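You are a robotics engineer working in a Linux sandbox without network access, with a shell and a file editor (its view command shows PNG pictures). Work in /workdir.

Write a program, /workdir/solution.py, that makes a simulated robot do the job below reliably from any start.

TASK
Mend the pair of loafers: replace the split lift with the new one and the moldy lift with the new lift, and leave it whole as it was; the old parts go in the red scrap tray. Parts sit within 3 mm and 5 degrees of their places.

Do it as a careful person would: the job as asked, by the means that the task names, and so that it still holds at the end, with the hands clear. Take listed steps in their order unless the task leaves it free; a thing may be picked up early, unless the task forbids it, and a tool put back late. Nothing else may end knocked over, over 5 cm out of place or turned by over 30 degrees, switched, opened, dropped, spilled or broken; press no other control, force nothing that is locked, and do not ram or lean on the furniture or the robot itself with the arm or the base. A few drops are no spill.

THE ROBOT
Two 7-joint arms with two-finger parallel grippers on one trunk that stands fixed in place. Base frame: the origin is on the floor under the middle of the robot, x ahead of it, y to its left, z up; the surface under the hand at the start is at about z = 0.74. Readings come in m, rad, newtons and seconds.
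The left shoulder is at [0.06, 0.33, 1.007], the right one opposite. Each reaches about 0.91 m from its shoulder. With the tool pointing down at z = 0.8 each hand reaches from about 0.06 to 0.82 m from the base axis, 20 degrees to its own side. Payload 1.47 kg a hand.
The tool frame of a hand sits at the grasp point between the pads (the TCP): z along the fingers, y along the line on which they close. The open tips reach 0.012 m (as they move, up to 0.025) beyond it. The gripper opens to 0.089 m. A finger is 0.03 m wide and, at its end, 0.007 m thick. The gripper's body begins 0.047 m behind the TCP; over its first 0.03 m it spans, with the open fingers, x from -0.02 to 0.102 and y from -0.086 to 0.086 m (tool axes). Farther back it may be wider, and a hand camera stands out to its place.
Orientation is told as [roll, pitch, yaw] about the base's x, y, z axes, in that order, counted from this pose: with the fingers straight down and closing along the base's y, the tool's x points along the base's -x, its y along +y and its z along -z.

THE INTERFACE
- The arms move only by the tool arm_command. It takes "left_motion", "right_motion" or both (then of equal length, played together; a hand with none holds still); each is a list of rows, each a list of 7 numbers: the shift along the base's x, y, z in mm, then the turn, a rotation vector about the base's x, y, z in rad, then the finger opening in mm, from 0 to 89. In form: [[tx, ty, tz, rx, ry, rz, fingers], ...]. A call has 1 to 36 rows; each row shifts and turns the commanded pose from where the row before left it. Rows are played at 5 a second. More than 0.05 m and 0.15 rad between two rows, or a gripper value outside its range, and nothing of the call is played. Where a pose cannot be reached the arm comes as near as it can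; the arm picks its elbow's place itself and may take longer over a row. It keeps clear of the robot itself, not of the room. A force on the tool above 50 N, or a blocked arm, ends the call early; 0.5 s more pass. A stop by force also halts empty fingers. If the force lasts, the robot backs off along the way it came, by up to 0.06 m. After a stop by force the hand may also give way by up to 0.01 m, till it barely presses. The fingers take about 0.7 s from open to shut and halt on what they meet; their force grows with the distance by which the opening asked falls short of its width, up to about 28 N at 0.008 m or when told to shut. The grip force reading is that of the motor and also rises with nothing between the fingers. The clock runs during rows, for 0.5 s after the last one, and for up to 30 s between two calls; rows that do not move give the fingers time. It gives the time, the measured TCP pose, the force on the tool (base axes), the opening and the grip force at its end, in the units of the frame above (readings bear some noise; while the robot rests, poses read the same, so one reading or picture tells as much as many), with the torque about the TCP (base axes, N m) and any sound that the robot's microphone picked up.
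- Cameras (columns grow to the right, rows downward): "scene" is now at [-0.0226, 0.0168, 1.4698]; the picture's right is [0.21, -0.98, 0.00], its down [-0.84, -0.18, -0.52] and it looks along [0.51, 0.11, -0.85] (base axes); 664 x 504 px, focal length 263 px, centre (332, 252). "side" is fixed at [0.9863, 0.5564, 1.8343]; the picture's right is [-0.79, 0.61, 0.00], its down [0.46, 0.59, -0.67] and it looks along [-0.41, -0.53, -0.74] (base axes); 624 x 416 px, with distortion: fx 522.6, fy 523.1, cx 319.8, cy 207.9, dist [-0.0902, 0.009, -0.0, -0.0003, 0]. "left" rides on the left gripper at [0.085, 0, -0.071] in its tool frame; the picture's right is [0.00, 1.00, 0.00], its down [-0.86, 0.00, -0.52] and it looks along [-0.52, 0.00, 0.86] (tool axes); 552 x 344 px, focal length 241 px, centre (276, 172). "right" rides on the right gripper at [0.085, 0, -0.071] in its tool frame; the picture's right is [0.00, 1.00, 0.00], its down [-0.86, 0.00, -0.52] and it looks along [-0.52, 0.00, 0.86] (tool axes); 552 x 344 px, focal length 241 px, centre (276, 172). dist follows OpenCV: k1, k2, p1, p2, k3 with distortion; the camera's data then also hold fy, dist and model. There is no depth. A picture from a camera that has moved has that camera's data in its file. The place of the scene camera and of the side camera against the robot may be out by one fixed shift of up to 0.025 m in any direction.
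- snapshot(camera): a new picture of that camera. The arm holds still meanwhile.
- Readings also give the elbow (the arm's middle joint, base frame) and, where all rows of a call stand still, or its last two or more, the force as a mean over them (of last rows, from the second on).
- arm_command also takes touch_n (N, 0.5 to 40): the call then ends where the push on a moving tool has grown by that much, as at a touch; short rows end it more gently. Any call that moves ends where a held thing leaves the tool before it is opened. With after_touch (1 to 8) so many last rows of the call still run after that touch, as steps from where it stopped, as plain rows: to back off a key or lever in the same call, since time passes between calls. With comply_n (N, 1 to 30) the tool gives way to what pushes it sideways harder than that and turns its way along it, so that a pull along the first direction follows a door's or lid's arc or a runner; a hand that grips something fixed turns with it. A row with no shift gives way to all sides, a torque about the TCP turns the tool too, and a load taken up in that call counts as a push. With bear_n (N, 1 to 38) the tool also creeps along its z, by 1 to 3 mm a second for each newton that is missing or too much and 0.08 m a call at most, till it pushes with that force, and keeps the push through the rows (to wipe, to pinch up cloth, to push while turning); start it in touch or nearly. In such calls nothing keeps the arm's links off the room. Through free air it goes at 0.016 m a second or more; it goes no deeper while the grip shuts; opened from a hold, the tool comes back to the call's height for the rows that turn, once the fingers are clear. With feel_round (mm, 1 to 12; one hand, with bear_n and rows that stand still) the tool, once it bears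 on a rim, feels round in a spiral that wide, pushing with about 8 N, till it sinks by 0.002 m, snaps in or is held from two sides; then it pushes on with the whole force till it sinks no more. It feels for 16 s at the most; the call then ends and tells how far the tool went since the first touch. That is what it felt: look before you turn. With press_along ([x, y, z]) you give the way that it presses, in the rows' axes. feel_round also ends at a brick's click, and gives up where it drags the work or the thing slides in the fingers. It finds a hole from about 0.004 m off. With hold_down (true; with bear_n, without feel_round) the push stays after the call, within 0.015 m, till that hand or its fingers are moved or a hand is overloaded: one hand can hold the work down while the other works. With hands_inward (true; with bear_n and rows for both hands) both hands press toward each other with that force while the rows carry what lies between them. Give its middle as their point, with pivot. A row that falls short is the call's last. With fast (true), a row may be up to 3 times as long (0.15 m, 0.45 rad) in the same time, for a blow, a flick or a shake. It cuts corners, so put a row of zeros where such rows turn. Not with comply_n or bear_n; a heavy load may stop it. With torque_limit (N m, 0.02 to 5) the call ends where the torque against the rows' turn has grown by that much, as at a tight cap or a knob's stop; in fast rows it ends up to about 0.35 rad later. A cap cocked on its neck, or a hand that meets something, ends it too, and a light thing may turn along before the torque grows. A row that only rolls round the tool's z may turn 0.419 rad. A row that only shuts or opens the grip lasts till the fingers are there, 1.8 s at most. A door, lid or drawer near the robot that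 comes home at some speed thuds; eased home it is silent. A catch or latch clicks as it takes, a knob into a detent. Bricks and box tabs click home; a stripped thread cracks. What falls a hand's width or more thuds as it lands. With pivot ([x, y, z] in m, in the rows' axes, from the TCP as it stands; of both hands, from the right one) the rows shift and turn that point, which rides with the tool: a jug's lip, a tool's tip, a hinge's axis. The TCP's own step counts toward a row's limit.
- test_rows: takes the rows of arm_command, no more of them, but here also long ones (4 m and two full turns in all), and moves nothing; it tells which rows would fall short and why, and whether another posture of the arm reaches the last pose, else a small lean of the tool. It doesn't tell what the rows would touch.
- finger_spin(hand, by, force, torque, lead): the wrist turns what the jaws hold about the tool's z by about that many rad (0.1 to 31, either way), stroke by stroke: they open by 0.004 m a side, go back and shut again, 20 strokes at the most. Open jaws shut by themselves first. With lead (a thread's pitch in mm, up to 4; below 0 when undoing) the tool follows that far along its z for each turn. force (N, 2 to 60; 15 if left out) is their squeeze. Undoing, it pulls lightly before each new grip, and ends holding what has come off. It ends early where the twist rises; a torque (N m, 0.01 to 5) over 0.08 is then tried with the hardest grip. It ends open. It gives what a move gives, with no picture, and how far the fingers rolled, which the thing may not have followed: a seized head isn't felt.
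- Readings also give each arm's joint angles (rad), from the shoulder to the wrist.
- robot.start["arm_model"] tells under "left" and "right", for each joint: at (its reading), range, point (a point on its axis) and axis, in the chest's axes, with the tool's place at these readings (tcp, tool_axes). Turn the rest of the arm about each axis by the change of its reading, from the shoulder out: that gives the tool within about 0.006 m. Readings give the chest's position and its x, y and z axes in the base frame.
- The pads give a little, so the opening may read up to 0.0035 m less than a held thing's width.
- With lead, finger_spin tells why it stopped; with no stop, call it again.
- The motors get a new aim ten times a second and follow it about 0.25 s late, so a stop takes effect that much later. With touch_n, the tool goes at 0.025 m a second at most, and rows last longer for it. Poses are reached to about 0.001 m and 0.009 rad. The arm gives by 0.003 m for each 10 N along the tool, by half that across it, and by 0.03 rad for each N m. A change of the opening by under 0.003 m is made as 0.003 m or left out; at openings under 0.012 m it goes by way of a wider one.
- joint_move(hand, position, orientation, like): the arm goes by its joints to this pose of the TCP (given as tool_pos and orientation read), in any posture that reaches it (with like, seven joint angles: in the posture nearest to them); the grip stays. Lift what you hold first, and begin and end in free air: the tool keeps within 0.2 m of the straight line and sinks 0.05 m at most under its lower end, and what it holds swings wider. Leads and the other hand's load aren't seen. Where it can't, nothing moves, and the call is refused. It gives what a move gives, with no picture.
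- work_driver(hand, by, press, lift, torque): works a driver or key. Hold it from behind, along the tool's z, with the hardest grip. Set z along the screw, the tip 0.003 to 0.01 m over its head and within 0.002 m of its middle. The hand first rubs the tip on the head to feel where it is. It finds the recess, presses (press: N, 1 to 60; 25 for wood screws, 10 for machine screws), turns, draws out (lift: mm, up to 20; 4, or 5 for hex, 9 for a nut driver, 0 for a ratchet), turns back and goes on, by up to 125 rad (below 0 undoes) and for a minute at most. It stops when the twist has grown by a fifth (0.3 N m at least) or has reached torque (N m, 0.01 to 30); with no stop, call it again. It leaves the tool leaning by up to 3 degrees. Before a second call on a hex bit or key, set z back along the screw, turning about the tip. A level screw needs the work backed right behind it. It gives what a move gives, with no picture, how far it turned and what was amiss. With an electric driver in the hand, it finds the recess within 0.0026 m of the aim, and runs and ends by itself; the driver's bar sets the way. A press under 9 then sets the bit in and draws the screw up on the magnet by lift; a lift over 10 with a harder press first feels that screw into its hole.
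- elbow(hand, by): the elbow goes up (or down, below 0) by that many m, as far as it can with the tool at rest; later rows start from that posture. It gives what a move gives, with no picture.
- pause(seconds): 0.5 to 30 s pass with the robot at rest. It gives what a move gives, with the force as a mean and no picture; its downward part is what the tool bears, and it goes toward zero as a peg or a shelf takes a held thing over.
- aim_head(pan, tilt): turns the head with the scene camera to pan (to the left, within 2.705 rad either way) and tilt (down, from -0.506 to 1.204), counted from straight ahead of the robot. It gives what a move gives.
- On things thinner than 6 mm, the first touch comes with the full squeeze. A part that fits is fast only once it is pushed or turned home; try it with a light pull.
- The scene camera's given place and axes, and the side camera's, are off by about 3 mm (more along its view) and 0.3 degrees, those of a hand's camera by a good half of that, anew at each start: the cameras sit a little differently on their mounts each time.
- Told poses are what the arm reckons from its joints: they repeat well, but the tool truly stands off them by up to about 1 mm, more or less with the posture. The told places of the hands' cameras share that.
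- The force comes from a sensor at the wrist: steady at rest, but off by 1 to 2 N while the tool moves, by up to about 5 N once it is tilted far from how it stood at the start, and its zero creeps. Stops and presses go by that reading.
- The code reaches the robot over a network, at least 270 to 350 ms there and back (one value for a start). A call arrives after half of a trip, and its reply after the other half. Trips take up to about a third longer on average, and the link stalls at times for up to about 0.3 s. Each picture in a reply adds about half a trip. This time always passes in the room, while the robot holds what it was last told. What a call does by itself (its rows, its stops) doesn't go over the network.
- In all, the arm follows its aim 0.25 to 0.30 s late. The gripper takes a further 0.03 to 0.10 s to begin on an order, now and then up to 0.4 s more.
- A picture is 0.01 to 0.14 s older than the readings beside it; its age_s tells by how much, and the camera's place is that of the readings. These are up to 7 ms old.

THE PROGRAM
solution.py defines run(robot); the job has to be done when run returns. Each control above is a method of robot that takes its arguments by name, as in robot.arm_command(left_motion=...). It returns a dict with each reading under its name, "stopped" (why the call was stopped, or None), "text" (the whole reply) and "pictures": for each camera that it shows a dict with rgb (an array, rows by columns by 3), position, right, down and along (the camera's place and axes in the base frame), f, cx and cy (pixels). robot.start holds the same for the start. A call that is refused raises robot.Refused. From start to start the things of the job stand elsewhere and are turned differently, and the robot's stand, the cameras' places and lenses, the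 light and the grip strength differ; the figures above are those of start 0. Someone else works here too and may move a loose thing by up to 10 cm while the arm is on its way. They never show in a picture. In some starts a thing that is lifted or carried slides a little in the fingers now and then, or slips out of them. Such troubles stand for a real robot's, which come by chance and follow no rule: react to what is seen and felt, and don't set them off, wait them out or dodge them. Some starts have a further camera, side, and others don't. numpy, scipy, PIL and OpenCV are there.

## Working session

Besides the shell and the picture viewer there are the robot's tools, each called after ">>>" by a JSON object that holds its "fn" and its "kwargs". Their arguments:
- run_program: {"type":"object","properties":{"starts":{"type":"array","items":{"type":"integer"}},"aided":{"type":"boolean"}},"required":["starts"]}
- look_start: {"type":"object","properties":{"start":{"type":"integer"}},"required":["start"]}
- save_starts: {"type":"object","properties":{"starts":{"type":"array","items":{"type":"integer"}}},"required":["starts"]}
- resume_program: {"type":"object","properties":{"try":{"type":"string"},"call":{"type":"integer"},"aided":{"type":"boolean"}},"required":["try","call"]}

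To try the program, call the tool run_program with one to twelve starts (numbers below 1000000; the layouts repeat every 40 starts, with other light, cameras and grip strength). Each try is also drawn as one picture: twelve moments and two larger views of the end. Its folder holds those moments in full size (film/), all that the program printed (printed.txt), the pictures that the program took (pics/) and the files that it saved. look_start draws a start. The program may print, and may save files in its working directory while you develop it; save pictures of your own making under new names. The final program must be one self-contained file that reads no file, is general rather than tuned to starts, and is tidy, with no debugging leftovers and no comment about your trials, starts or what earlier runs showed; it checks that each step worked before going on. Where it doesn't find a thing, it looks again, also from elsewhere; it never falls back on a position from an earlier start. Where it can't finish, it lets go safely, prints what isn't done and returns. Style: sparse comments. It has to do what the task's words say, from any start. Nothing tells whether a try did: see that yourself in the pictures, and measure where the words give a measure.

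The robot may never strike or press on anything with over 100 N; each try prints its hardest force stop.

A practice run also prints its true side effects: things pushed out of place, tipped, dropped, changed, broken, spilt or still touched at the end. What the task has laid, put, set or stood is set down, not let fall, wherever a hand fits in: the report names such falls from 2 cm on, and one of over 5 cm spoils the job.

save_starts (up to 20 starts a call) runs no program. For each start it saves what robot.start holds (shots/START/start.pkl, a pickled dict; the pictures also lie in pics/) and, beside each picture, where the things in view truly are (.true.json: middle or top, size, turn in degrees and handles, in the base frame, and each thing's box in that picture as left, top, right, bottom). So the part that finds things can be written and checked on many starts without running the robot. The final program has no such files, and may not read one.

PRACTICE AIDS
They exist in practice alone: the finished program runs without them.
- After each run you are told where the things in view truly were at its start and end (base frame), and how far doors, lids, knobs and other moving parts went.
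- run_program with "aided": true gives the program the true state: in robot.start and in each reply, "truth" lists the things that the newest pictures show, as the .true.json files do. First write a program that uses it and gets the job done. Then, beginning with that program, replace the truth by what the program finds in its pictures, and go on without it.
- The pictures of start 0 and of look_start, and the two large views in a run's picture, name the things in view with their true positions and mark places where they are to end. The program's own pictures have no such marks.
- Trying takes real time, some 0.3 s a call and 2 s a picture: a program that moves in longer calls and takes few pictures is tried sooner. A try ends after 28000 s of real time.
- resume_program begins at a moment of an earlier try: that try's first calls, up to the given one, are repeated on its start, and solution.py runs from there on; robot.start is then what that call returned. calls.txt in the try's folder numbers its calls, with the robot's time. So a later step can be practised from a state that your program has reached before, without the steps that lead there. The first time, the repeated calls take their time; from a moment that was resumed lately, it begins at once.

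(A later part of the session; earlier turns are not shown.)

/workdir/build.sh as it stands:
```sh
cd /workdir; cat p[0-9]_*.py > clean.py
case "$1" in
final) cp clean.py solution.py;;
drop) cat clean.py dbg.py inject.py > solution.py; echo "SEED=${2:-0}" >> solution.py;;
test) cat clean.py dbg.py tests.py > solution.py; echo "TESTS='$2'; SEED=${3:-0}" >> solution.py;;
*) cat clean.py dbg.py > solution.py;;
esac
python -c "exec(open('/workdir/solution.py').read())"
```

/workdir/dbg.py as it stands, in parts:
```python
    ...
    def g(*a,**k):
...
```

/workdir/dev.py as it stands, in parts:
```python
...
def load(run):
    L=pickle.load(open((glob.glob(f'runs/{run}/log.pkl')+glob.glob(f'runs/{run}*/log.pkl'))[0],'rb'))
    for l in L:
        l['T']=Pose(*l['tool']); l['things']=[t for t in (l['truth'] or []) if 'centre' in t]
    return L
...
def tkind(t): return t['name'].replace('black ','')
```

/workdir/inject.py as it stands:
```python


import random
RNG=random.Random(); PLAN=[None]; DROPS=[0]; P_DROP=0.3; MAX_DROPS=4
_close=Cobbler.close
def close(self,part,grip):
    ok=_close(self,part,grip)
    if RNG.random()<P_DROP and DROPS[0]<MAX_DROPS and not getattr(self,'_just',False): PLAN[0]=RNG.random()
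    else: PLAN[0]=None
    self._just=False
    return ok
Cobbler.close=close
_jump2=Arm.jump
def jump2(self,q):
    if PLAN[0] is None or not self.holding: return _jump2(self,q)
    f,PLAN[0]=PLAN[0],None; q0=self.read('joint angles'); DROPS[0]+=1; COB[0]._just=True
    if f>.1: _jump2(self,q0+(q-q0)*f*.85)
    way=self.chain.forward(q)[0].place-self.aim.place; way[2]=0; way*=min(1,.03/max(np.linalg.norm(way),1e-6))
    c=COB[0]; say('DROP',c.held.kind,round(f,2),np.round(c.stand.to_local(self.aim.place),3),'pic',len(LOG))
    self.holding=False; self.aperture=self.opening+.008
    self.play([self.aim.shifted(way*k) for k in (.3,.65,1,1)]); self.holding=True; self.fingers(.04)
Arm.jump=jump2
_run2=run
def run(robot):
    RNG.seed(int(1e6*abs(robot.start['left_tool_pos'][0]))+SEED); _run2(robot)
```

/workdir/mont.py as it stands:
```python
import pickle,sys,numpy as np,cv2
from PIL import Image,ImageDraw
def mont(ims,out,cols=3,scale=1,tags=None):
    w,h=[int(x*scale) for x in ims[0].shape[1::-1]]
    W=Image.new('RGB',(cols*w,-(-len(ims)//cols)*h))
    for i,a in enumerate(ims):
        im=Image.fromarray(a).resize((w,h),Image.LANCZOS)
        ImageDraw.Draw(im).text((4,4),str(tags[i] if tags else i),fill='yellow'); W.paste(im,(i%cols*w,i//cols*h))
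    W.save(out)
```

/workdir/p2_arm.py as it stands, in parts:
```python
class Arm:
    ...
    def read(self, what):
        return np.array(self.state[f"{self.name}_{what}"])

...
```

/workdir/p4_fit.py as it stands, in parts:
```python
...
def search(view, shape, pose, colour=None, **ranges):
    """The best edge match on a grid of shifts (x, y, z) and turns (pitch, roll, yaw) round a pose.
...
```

>>> {"fn": "run_program", "kwargs": {"starts": [120,123,124,126,128,130,131,134,135,139], "aided": true}}

```text
start 120: the program ran to its end; ended at 580 s after 322 calls; force stops 0; side effects: none; picture: runs/028_start120/film.png
truly, at the start (base frame, m): new lift middle [0.641, 0.063, 0.744], turned 53.0 degrees; brown lift middle [0.528, -0.038, 0.851], turned -180.0 degrees; new lift middle [0.316, -0.071, 0.744], turned 59.0 degrees; brown lift middle [0.392, -0.038, 0.851], turned -180.0 degrees; black heel cap middle [0.528, -0.038, 0.861], turned -180.0 degrees; black heel cap middle [0.392, -0.038, 0.861], turned -180.0 degrees; split lift middle [0.528, -0.038, 0.842], turned -180.0 degrees; moldy lift middle [0.392, -0.038, 0.842], turned -180.0 degrees; red scrap tray top [0.35, 0.12, 0.744], turned -180.0 degrees; leaflet middle [0.482, -0.318, 0.873], turned 180.0 degrees; red scrap tray middle [0.35, 0.12, 0.752], turned -180.0 degrees
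truly, at the end (base frame, m): new lift middle [0.528, -0.038, 0.842], turned 180.0 degrees; brown lift middle [0.528, -0.038, 0.851], turned 180.0 degrees; new lift middle [0.392, -0.038, 0.842], turned 179.0 degrees; brown lift middle [0.393, -0.038, 0.851], turned -180.0 degrees; black heel cap middle [0.528, -0.038, 0.861], turned 180.0 degrees; black heel cap middle [0.392, -0.038, 0.861], turned 180.0 degrees; split lift middle [0.324, 0.122, 0.748], turned 180.0 degrees; moldy lift middle [0.381, 0.122, 0.748], turned -180.0 degrees; red scrap tray top [0.351, 0.12, 0.744], turned -180.0 degrees; red scrap tray middle [0.351, 0.12, 0.752], turned -180.0 degrees; leaflet middle [0.482, -0.318, 0.873], turned 180.0 degrees; sign mast middle [0.765, -0.1, 0.834], turned 0.0 degrees; medium post middle [0.745, -0.025, 0.778], turned -180.0 degrees
Setback: the heel cap is not where it was.
Both loafers are mended and the old lifts are in the tray.

start 123: the program ran to its end; ended at 658 s after 359 calls; force stops 0; side effects: none; picture: runs/028_start123/film.png
truly, at the start (base frame, m): new lift middle [0.729, 0.002, 0.744], turned 53.0 degrees; brown lift middle [0.628, -0.038, 0.851], turned 180.0 degrees; new lift middle [0.674, 0.114, 0.744], turned 167.0 degrees; brown lift middle [0.492, -0.038, 0.851], turned 180.0 degrees; black heel cap middle [0.628, -0.038, 0.861], turned 180.0 degrees; black heel cap middle [0.492, -0.038, 0.861], turned 180.0 degrees; split lift middle [0.628, -0.038, 0.842], turned 180.0 degrees; moldy lift middle [0.492, -0.038, 0.842], turned 180.0 degrees; red scrap tray top [0.504, 0.124, 0.744], turned -8.0 degrees; red scrap tray middle [0.504, 0.124, 0.752], turned -8.0 degrees; leaflet middle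 [0.674, -0.332, 0.873], turned -176.0 degrees
truly, at the end (base frame, m): new lift middle [0.492, -0.038, 0.842], turned 179.0 degrees; brown lift middle [0.628, -0.038, 0.851], turned 179.0 degrees; new lift middle [0.628, -0.038, 0.842], turned 180.0 degrees; brown lift middle [0.492, -0.038, 0.851], turned 180.0 degrees; black heel cap middle [0.628, -0.038, 0.861], turned 179.0 degrees; black heel cap middle [0.492, -0.038, 0.861], turned -180.0 degrees; split lift middle [0.481, 0.131, 0.748], turned 172.0 degrees; moldy lift middle [0.537, 0.118, 0.748], turned 173.0 degrees; red scrap tray top [0.507, 0.123, 0.744], turned -8.0 degrees; red scrap tray middle [0.507, 0.123, 0.752], turned -8.0 degrees; leaflet middle [0.674, -0.332, 0.873], turned -176.0 degrees; sign mast middle [0.865, -0.1, 0.834], turned 0.0 degrees; medium post middle [0.845, -0.025, 0.778], turned -180.0 degrees
Setback: the fingers missed the new lift.
Both loafers are mended and the old lifts are in the tray.

start 124: the program ran to its end; ended at 545 s after 307 calls; force stops 0; side effects: none; picture: runs/028_start124/film.png
truly, at the start (base frame, m): new lift middle [0.694, 0.122, 0.744], turned 2.0 degrees; brown lift middle [0.648, 0.028, 0.851], turned -135.0 degrees; new lift middle [0.543, -0.17, 0.744], turned 15.0 degrees; brown lift middle [0.552, -0.068, 0.851], turned -135.0 degrees; black heel cap middle [0.648, 0.028, 0.861], turned -135.0 degrees; black heel cap middle [0.552, -0.068, 0.861], turned -135.0 degrees; split lift middle [0.648, 0.028, 0.842], turned -135.0 degrees; moldy lift middle [0.552, -0.068, 0.842], turned -135.0 degrees; red scrap tray top [0.41, 0.014, 0.744], turned -135.0 degrees; red scrap tray middle [0.41, 0.014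, 0.752], turned -135.0 degrees; pink baby loafer middle [0.694, 0.276, 0.765], turned -131.0 degrees
truly, at the end (base frame, m): new lift middle [0.648, 0.028, 0.842], turned -135.0 degrees; brown lift middle [0.648, 0.028, 0.851], turned -135.0 degrees; new lift middle [0.552, -0.067, 0.842], turned -135.0 degrees; brown lift middle [0.552, -0.068, 0.851], turned -135.0 degrees; black heel cap middle [0.648, 0.028, 0.861], turned -135.0 degrees; black heel cap middle [0.552, -0.068, 0.861], turned -135.0 degrees; split lift middle [0.393, -0.002, 0.748], turned -135.0 degrees; moldy lift middle [0.431, 0.039, 0.748], turned -134.0 degrees; red scrap tray top [0.412, 0.016, 0.744], turned -135.0 degrees; red scrap tray middle [0.412, 0.016, 0.752], turned -135.0 degrees; leaflet middle [0.876, -0.19, 0.873], turned -136.0 degrees; sign mast middle [0.859, 0.152, 0.834], turned 45.0 degrees; medium post middle [0.792, 0.191, 0.778], turned -135.0 degrees
Both loafers are mended and the old lifts are in the tray.

start 126: the program ran to its end; ended at 561 s after 302 calls; force stops 0; side effects: none; picture: runs/028_start126/film.png
truly, at the start (base frame, m): new lift middle [0.639, 0.074, 0.744], turned 145.0 degrees; brown lift middle [0.528, -0.088, 0.851], turned -180.0 degrees; new lift middle [0.482, 0.063, 0.744], turned -153.0 degrees; brown lift middle [0.392, -0.088, 0.851], turned -180.0 degrees; black heel cap middle [0.528, -0.088, 0.861], turned -180.0 degrees; black heel cap middle [0.392, -0.088, 0.861], turned -180.0 degrees; split lift middle [0.528, -0.088, 0.842], turned -180.0 degrees; moldy lift middle [0.392, -0.088, 0.842], turned -180.0 degrees; red scrap tray top [0.35, 0.07, 0.744], turned -180.0 degrees; red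 scrap tray middle [0.35, 0.07, 0.752], turned -180.0 degrees; leaflet middle [0.529, -0.386, 0.873], turned -175.0 degrees
truly, at the end (base frame, m): new lift middle [0.528, -0.088, 0.842], turned -180.0 degrees; brown lift middle [0.528, -0.088, 0.851], turned 180.0 degrees; new lift middle [0.392, -0.088, 0.842], turned -180.0 degrees; brown lift middle [0.392, -0.088, 0.851], turned 180.0 degrees; black heel cap middle [0.528, -0.088, 0.861], turned -180.0 degrees; black heel cap middle [0.392, -0.088, 0.861], turned -180.0 degrees; split lift middle [0.374, 0.073, 0.748], turned -180.0 degrees; moldy lift middle [0.317, 0.069, 0.748], turned -180.0 degrees; red scrap tray top [0.347, 0.07, 0.744], turned 180.0 degrees; red scrap tray middle [0.347, 0.07, 0.752], turned 180.0 degrees; leaflet middle [0.529, -0.386, 0.873], turned -175.0 degrees; sign mast middle [0.765, -0.15, 0.834], turned 0.0 degrees; medium post middle [0.745, -0.075, 0.778], turned -180.0 degrees
Setback: the brown lift is not where it was.
Both loafers are mended and the old lifts are in the tray.

start 128: the program ran to its end; ended at 609 s after 341 calls; force stops 0; side effects: none; picture: runs/028_start128/film.png
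truly, at the start (base frame, m): new lift middle [0.716, 0.034, 0.744], turned 3.0 degrees; brown lift middle [0.578, -0.038, 0.851], turned -180.0 degrees; new lift middle [0.634, 0.098, 0.744], turned -19.0 degrees; brown lift middle [0.442, -0.038, 0.851], turned -180.0 degrees; black heel cap middle [0.578, -0.038, 0.861], turned -180.0 degrees; black heel cap middle [0.442, -0.038, 0.861], turned -180.0 degrees; split lift middle [0.578, -0.038, 0.842], turned -180.0 degrees; moldy lift middle [0.442, -0.038, 0.842], turned -180.0 degrees; red scrap tray top [0.446, 0.11, 0.744], turned 14.0 degrees; red scrap tray middle [0.446, 0.11, 0.752], turned 14.0 degrees; leaflet middle [0.513, -0.361, 0.873], turned 177.0 degrees
truly, at the end (base frame, m): new lift middle [0.442, -0.038, 0.842], turned 180.0 degrees; brown lift middle [0.578, -0.038, 0.851], turned -180.0 degrees; new lift middle [0.578, -0.038, 0.842], turned 180.0 degrees; brown lift middle [0.442, -0.038, 0.851], turned -180.0 degrees; black heel cap middle [0.578, -0.038, 0.861], turned -180.0 degrees; black heel cap middle [0.442, -0.038, 0.861], turned 180.0 degrees; split lift middle [0.42, 0.102, 0.748], turned -166.0 degrees; moldy lift middle [0.479, 0.117, 0.748], turned -166.0 degrees; red scrap tray top [0.449, 0.111, 0.744], turned 14.0 degrees; red scrap tray middle [0.449, 0.111, 0.752], turned 14.0 degrees; leaflet middle [0.513, -0.361, 0.873], turned 177.0 degrees; sign mast middle [0.815, -0.1, 0.834], turned 0.0 degrees; medium post middle [0.795, -0.025, 0.778], turned -180.0 degrees
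Setback: the heel cap is not where it was.
Both loafers are mended and the old lifts are in the tray.

start 130: the program ran to its end; ended at 546 s after 293 calls; force stops 0; side effects: none; picture: runs/028_start130/film.png
truly, at the start (base frame, m): new lift middle [0.625, 0.013, 0.744], turned -146.0 degrees; brown lift middle [0.528, -0.088, 0.851], turned 180.0 degrees; new lift middle [0.524, 0.034, 0.744], turned -15.0 degrees; brown lift middle [0.392, -0.088, 0.851], turned 180.0 degrees; black heel cap middle [0.528, -0.088, 0.861], turned 180.0 degrees; black heel cap middle [0.392, -0.088, 0.861], turned 180.0 degrees; split lift middle [0.528, -0.088, 0.842], turned 180.0 degrees; moldy lift middle [0.392, -0.088, 0.842], turned 180.0 degrees; red scrap tray top [0.35, 0.07, 0.744], turned -180.0 degrees; leaflet middle [0.459, -0.414, 0.873], turned 180.0 degrees; red scrap tray middle [0.35, 0.07, 0.752], turned -180.0 degrees
truly, at the end (base frame, m): new lift middle [0.528, -0.088, 0.842], turned -179.0 degrees; brown lift middle [0.528, -0.088, 0.851], turned -180.0 degrees; new lift middle [0.392, -0.088, 0.842], turned 180.0 degrees; brown lift middle [0.392, -0.088, 0.851], turned 180.0 degrees; black heel cap middle [0.528, -0.088, 0.861], turned 179.0 degrees; black heel cap middle [0.392, -0.088, 0.861], turned -180.0 degrees; split lift middle [0.326, 0.072, 0.748], turned -180.0 degrees; moldy lift middle [0.383, 0.073, 0.748], turned -179.0 degrees; red scrap tray top [0.352, 0.07, 0.744], turned -180.0 degrees; red scrap tray middle [0.352, 0.07, 0.752], turned -180.0 degrees; leaflet middle [0.459, -0.414, 0.873], turned 180.0 degrees; sign mast middle [0.765, -0.15, 0.834], turned 0.0 degrees; medium post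 middle [0.745, -0.075, 0.778], turned -180.0 degrees
Both loafers are mended and the old lifts are in the tray.

start 131: the program ran to its end; ended at 498 s after 267 calls; force stops 0; side effects: none; picture: runs/028_start131/film.png
truly, at the start (base frame, m): new lift middle [0.639, 0.114, 0.744], turned 136.0 degrees; brown lift middle [0.528, -0.038, 0.851], turned 180.0 degrees; new lift middle [0.487, 0.104, 0.744], turned 80.0 degrees; brown lift middle [0.392, -0.038, 0.851], turned 180.0 degrees; black heel cap middle [0.528, -0.038, 0.861], turned 180.0 degrees; black heel cap middle [0.392, -0.038, 0.861], turned 180.0 degrees; split lift middle [0.528, -0.038, 0.842], turned 180.0 degrees; moldy lift middle [0.392, -0.038, 0.842], turned 180.0 degrees; red scrap tray top [0.35, 0.12, 0.744], turned -180.0 degrees; leaflet middle [0.526, -0.355, 0.873], turned -176.0 degrees; red scrap tray middle [0.35, 0.12, 0.752], turned -180.0 degrees; sign mast middle [0.765, -0.1, 0.834], turned 0.0 degrees
truly, at the end (base frame, m): new lift middle [0.392, -0.038, 0.842], turned 180.0 degrees; brown lift middle [0.528, -0.038, 0.851], turned -180.0 degrees; new lift middle [0.528, -0.038, 0.842], turned 180.0 degrees; brown lift middle [0.392, -0.038, 0.851], turned 180.0 degrees; black heel cap middle [0.528, -0.038, 0.861], turned 180.0 degrees; black heel cap middle [0.392, -0.038, 0.861], turned -180.0 degrees; split lift middle [0.375, 0.123, 0.748], turned -179.0 degrees; moldy lift middle [0.319, 0.12, 0.748], turned -180.0 degrees; red scrap tray top [0.349, 0.12, 0.744], turned 180.0 degrees; red scrap tray middle [0.349, 0.12, 0.752], turned 180.0 degrees; leaflet middle [0.526, -0.355, 0.873], turned -176.0 degrees; sign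 mast middle [0.765, -0.1, 0.834], turned 0.0 degrees; medium post middle [0.745, -0.025, 0.778], turned -180.0 degrees
Both loafers are mended and the old lifts are in the tray.

start 134: the program ran to its end; ended at 591 s after 335 calls; force stops 0; side effects: none; picture: runs/028_start134/film.png
truly, at the start (base frame, m): new lift middle [0.64, 0.111, 0.744], turned 104.0 degrees; brown lift middle [0.528, -0.038, 0.851], turned -180.0 degrees; new lift middle [0.611, -0.051, 0.744], turned -29.0 degrees; brown lift middle [0.392, -0.038, 0.851], turned -180.0 degrees; black heel cap middle [0.528, -0.038, 0.861], turned -180.0 degrees; black heel cap middle [0.392, -0.038, 0.861], turned -180.0 degrees; split lift middle [0.528, -0.038, 0.842], turned -180.0 degrees; moldy lift middle [0.392, -0.038, 0.842], turned -180.0 degrees; red scrap tray top [0.471, 0.112, 0.744], turned 164.0 degrees; red scrap tray middle [0.471, 0.112, 0.752], turned 164.0 degrees; leaflet middle [0.594, -0.346, 0.873], turned -176.0 degrees
truly, at the end (base frame, m): new lift middle [0.528, -0.038, 0.842], turned -180.0 degrees; brown lift middle [0.528, -0.038, 0.851], turned -180.0 degrees; new lift middle [0.392, -0.038, 0.842], turned -180.0 degrees; brown lift middle [0.392, -0.038, 0.851], turned -180.0 degrees; black heel cap middle [0.528, -0.038, 0.861], turned -180.0 degrees; black heel cap middle [0.392, -0.038, 0.861], turned -179.0 degrees; split lift middle [0.494, 0.105, 0.748], turned 165.0 degrees; moldy lift middle [0.439, 0.122, 0.748], turned -15.0 degrees; red scrap tray top [0.468, 0.113, 0.744], turned 164.0 degrees; red scrap tray middle [0.468, 0.113, 0.752], turned 164.0 degrees; leaflet middle [0.594, -0.346, 0.873], turned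 -176.0 degrees; sign mast middle [0.765, -0.1, 0.834], turned 0.0 degrees; medium post middle [0.745, -0.025, 0.778], turned -180.0 degrees
Setback: the heel cap is not where it was.
Both loafers are mended and the old lifts are in the tray.

start 135: the program ran to its end; ended at 594 s after 330 calls; force stops 0; side effects: none; picture: runs/028_start135/film.png
truly, at the start (base frame, m): new lift middle [0.736, -0.064, 0.744], turned -6.0 degrees; brown lift middle [0.628, -0.138, 0.851], turned -180.0 degrees; new lift middle [0.599, 0.045, 0.744], turned 92.0 degrees; brown lift middle [0.492, -0.138, 0.851], turned -180.0 degrees; black heel cap middle [0.628, -0.138, 0.861], turned -180.0 degrees; black heel cap middle [0.492, -0.138, 0.861], turned -180.0 degrees; split lift middle [0.628, -0.138, 0.842], turned -180.0 degrees; moldy lift middle [0.492, -0.138, 0.842], turned -180.0 degrees; red scrap tray top [0.45, 0.02, 0.744], turned -180.0 degrees; red scrap tray middle [0.45, 0.02, 0.752], turned -180.0 degrees; leaflet middle [0.607, -0.437, 0.873], turned -176.0 degrees
truly, at the end (base frame, m): new lift middle [0.492, -0.138, 0.842], turned -180.0 degrees; brown lift middle [0.628, -0.137, 0.851], turned 180.0 degrees; new lift middle [0.629, -0.137, 0.842], turned -180.0 degrees; brown lift middle [0.493, -0.138, 0.851], turned 180.0 degrees; black heel cap middle [0.628, -0.138, 0.861], turned 179.0 degrees; black heel cap middle [0.492, -0.138, 0.861], turned -180.0 degrees; split lift middle [0.426, 0.024, 0.748], turned 180.0 degrees; moldy lift middle [0.483, 0.019, 0.748], turned -179.0 degrees; red scrap tray top [0.452, 0.02, 0.744], turned -180.0 degrees; red scrap tray middle [0.452, 0.02, 0.752], turned -180.0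 degrees; leaflet middle [0.607, -0.437, 0.873], turned -176.0 degrees; sign mast middle [0.865, -0.2, 0.834], turned 0.0 degrees; medium post middle [0.845, -0.125, 0.778], turned -180.0 degrees
Setback: the new lift is not where it was.
Both loafers are mended and the old lifts are in the tray.

start 139: the program ran to its end; ended at 523 s after 289 calls; force stops 0; side effects: none; picture: runs/028_start139/film.png
truly, at the start (base frame, m): new lift middle [0.674, 0.106, 0.744], turned 161.0 degrees; brown lift middle [0.578, -0.038, 0.851], turned -180.0 degrees; new lift middle [0.555, 0.079, 0.744], turned -13.0 degrees; brown lift middle [0.442, -0.038, 0.851], turned -180.0 degrees; black heel cap middle [0.578, -0.038, 0.861], turned -180.0 degrees; black heel cap middle [0.442, -0.038, 0.861], turned -180.0 degrees; split lift middle [0.578, -0.038, 0.842], turned -180.0 degrees; moldy lift middle [0.442, -0.038, 0.842], turned -180.0 degrees; red scrap tray top [0.4, 0.12, 0.744], turned -180.0 degrees; leaflet middle [0.608, -0.37, 0.873], turned -179.0 degrees; red scrap tray middle [0.4, 0.12, 0.752], turned -180.0 degrees
truly, at the end (base frame, m): new lift middle [0.578, -0.038, 0.842], turned -180.0 degrees; brown lift middle [0.578, -0.038, 0.851], turned -180.0 degrees; new lift middle [0.442, -0.038, 0.842], turned 180.0 degrees; brown lift middle [0.442, -0.038, 0.851], turned 180.0 degrees; black heel cap middle [0.578, -0.038, 0.861], turned 179.0 degrees; black heel cap middle [0.442, -0.038, 0.861], turned 179.0 degrees; split lift middle [0.424, 0.123, 0.748], turned -179.0 degrees; moldy lift middle [0.366, 0.123, 0.748], turned 179.0 degrees; red scrap tray top [0.397, 0.12, 0.744], turned 180.0 degrees; red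 scrap tray middle [0.397, 0.12, 0.752], turned 180.0 degrees; leaflet middle [0.608, -0.37, 0.873], turned -179.0 degrees; sign mast middle [0.815, -0.1, 0.834], turned 0.0 degrees; medium post middle [0.795, -0.025, 0.778], turned -180.0 degrees
Both loafers are mended and the old lifts are in the tray.
```

```bash
cd /workdir && cat > t.py <<'E'
from dev import *
import re
for f in sorted(glob.glob('runs/028_start*/trace.txt')):
    ls=open(f).read().splitlines(); L=load(f.split('/')[1])
    for k,s in enumerate(ls):
        if s.startswith('pick_up !!'):
            i=int(re.search(r'pic(\d+)',s).group(1)); g=next(x for x in ls[k::-1] if x.startswith(' plan_grip')).split('->')[1]
            kind=g.split('(')[1].split('@')[0]; p=np.array([float(v) for v in re.search(r'P\(([-\d.]+),([-\d.]+)',g).groups()])
            d=min((np.linalg.norm(np.array(t['centre'][:2])-p),round(t['centre'][2],3),t.get('tilt',0)) for l in L[i:i+2] for t in l['things'] if tkind(t)==kind)
            print(f[5:-10],s[19:60],'| true offset from the expected place %.0f mm'%(1000*d[0]),d[1:])
E
python t.py; python ev.py 028_start123 0 40 V | grep -B4 -A6 "missed" | cut -c1-140
```

```text
028_start120 the heel cap is not where it was [t253 pi | true offset from the expected place 62 mm (0.745, 0)
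028_start123 the fingers missed the new lift [t424 pic | true offset from the expected place 3 mm (0.744, 0)
028_start126 the brown lift is not where it was [t426  | true offset from the expected place 69 mm (0.744, 0)
028_start128 the heel cap is not where it was [t523 pi | true offset from the expected place 62 mm (0.745, 0)
028_start134 the heel cap is not where it was [t254 pi | true offset from the expected place 61 mm (0.745, 0)
028_start135 the new lift is not where it was [t405 pi | true offset from the expected place 97 mm (0.744, 0)
```

```bash
cd /workdir && grep -B14 -A12 "fingers missed" runs/028_start123/trace.txt | sed -E 's/HP\([^)]*\),?//' | cut -c1-200
```

```text
take_off() -> None  [t387 pic44]
 plan_place(.,.,0.0000,0.0050) -> P(0.5353,0.1240,0.7540;-8.3)  [t387 pic44]
  lower(0.7761,3.5000) -> -0.0011 [-0.1 -0.7  0.3] [t401 pic45]
 set_down(P(0.5349,0.1198,0.7540;-7.6),0.0050) -> -0.0011  [t404 pic45]
 lies_in_tray(P(0.5349,0.1198,0.7440;-7.6)) -> True (np.float32(0.0), np.float32(0.81)) [t406 pic46]
scrap() -> None  [t406 pic46]
 plan_grip((new lift@P(0.7294,0.0050,0.7400;-127.5)),) -> (new lift@P(0.7294,0.0050,0.7400;-127.5),left,G(-30,0.30),4.8468)  [t406 pic46]
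  refine(new lift,P(0.7294,0.0050,0.7400;-127.5),0.0050,0.0050) -> (0.8125,P(0.7283,0.0026,0.7400;-127.5))  [t411 pic47]
 find_again(new lift@P(0.7283,0.0026,0.7400;-127.5)) -> 0.0026  [t411 pic47]
 lower(0.7958,5) -> 0.0001 [ 0.1 -0.4  0.4] [t416 pic47]
  refine(new lift,P(0.7283,0.0026,0.7400;-127.5),0.0050,0.0050) -> (0.6586,P(0.7287,0.0035,0.7400;-127.4))  [t416 pic48]
 find_again(new lift@P(0.7287,0.0035,0.7400;-127.4)) -> 0.0011  [t416 pic48]
 lower(0.7658,5) -> 0.0028 [ 0.8 -0.3  0. ] [t420 pic48]
 close(new lift@P(0.7287,0.0035,0.7400;-127.4),G(-30,0.30)) -> False  [t424 pic48]
pick_up !! Trouble the fingers missed the new lift [t424 pic48]
  refine(heel cap,P(0.3897,0.0400,0.7400;-0.4)) -> (0.9743,P(0.3885,0.0396,0.7400;0.1))  [t444 pic55]
  refine(heel cap,P(0.3897,0.0400,0.7400;-0.4)) -> (0.9675,P(0.3885,0.0393,0.7400;0.6))  [t444 pic55]
  refine(heel cap,P(0.3897,0.0400,0.7400;-0.4)) -> (0.9711,P(0.3884,0.0393,0.7400;0.4))  [t444 pic55]
  refine(heel cap,P(0.3897,0.0400,0.7400;-0.4)) -> (0.9073,P(0.3883,0.0398,0.7400;1.2))  [t444 pic55]
  refine(heel cap,P(0.3897,0.0400,0.7400;-0.4)) -> (0.6859,P(0.3882,0.0396,0.7400;-0.2))  [t444 pic55]
  refine(heel cap,P(0.3897,0.0400,0.7400;-0.4)) -> (0.0000,P(0.3897,0.0400,0.7400;-0.4))  [t444 pic55]
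  refine(heel cap,P(0.3897,0.0400,0.7400;-0.4)) -> (0.0000,P(0.3897,0.0400,0.7400;-0.4))  [t444 pic55]
  refine(brown lift,P(0.3817,-0.0480,0.7400;74.6)) -> (0.6004,P(0.3808,-0.0484,0.7400;73.8))  [t444 pic55]
  refine(brown lift,P(0.3817,-0.0480,0.7400;74.6)) -> (0.8750,P(0.3808,-0.0480,0.7400;74.9))  [t444 pic55]
  refine(brown lift,P(0.3817,-0.0480,0.7400;74.6)) -> (0.8792,P(0.3806,-0.0487,0.7400;74.7))  [t444 pic55]
  refine(brown lift,P(0.3817,-0.0480,0.7400;74.6)) -> (0.9434,P(0.3812,-0.0480,0.7400;75.0))  [t444 pic55]
  refine(brown lift,P(0.3817,-0.0480,0.7400;74.6)) -> (0.6364,P(0.3786,-0.0497,0.7400;75.5))  [t444 pic55]
```

```bash
cd /workdir && sh build.sh final && cmp clean.py solution.py && wc -l solution.py && grep -nE "open\(|pickle|truth|say\(|import |print\(|#" solution.py | cut -c1-170
```

```text
1562 solution.py
2:import copy
3:import itertools
5:import cv2
6:import numpy as np
7:from scipy import ndimage
8:from scipy.optimize import linprog
9:from scipy.spatial.transform import Rotation
22:# A tint is lightness, warmth and greenness of the log colour; the ranges are counted from the bench top's tint.
552:# Parts: origin under the middle, +y towards the round end. Stand: origin on the bench between the heels, +y rearward.
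561:BACKDROP = -0.24  # beyond the toes stand the instruction cards
577:CAP_SHAPE = Shape(*slab(OUTLINE * 0.972, CAP))  # black things look a little small
965:    # Where the camera goes and what it looks at, in the stand's frame; the second round is for what the first misses.
973:    # A cap that lies on its tread is taken at a slant, stood on its straight edge and taken again from its other face.
989:    # Getting about
1049:    # Keeping track of the bench
1142:    # Picking up and setting down
1187:            print(f"The {kind} fell into the tray and stays there: the fingers do not fit round it.")
1381:            # The fingertips stay just above the first lift.
1408:    # Work on the heels
1531:            print(f"Setback: {trouble}.")
1562:    print(f"Not done: {'; '.join(undone)}." if undone else "Both loafers are mended and the old lifts are in the tray.")
```

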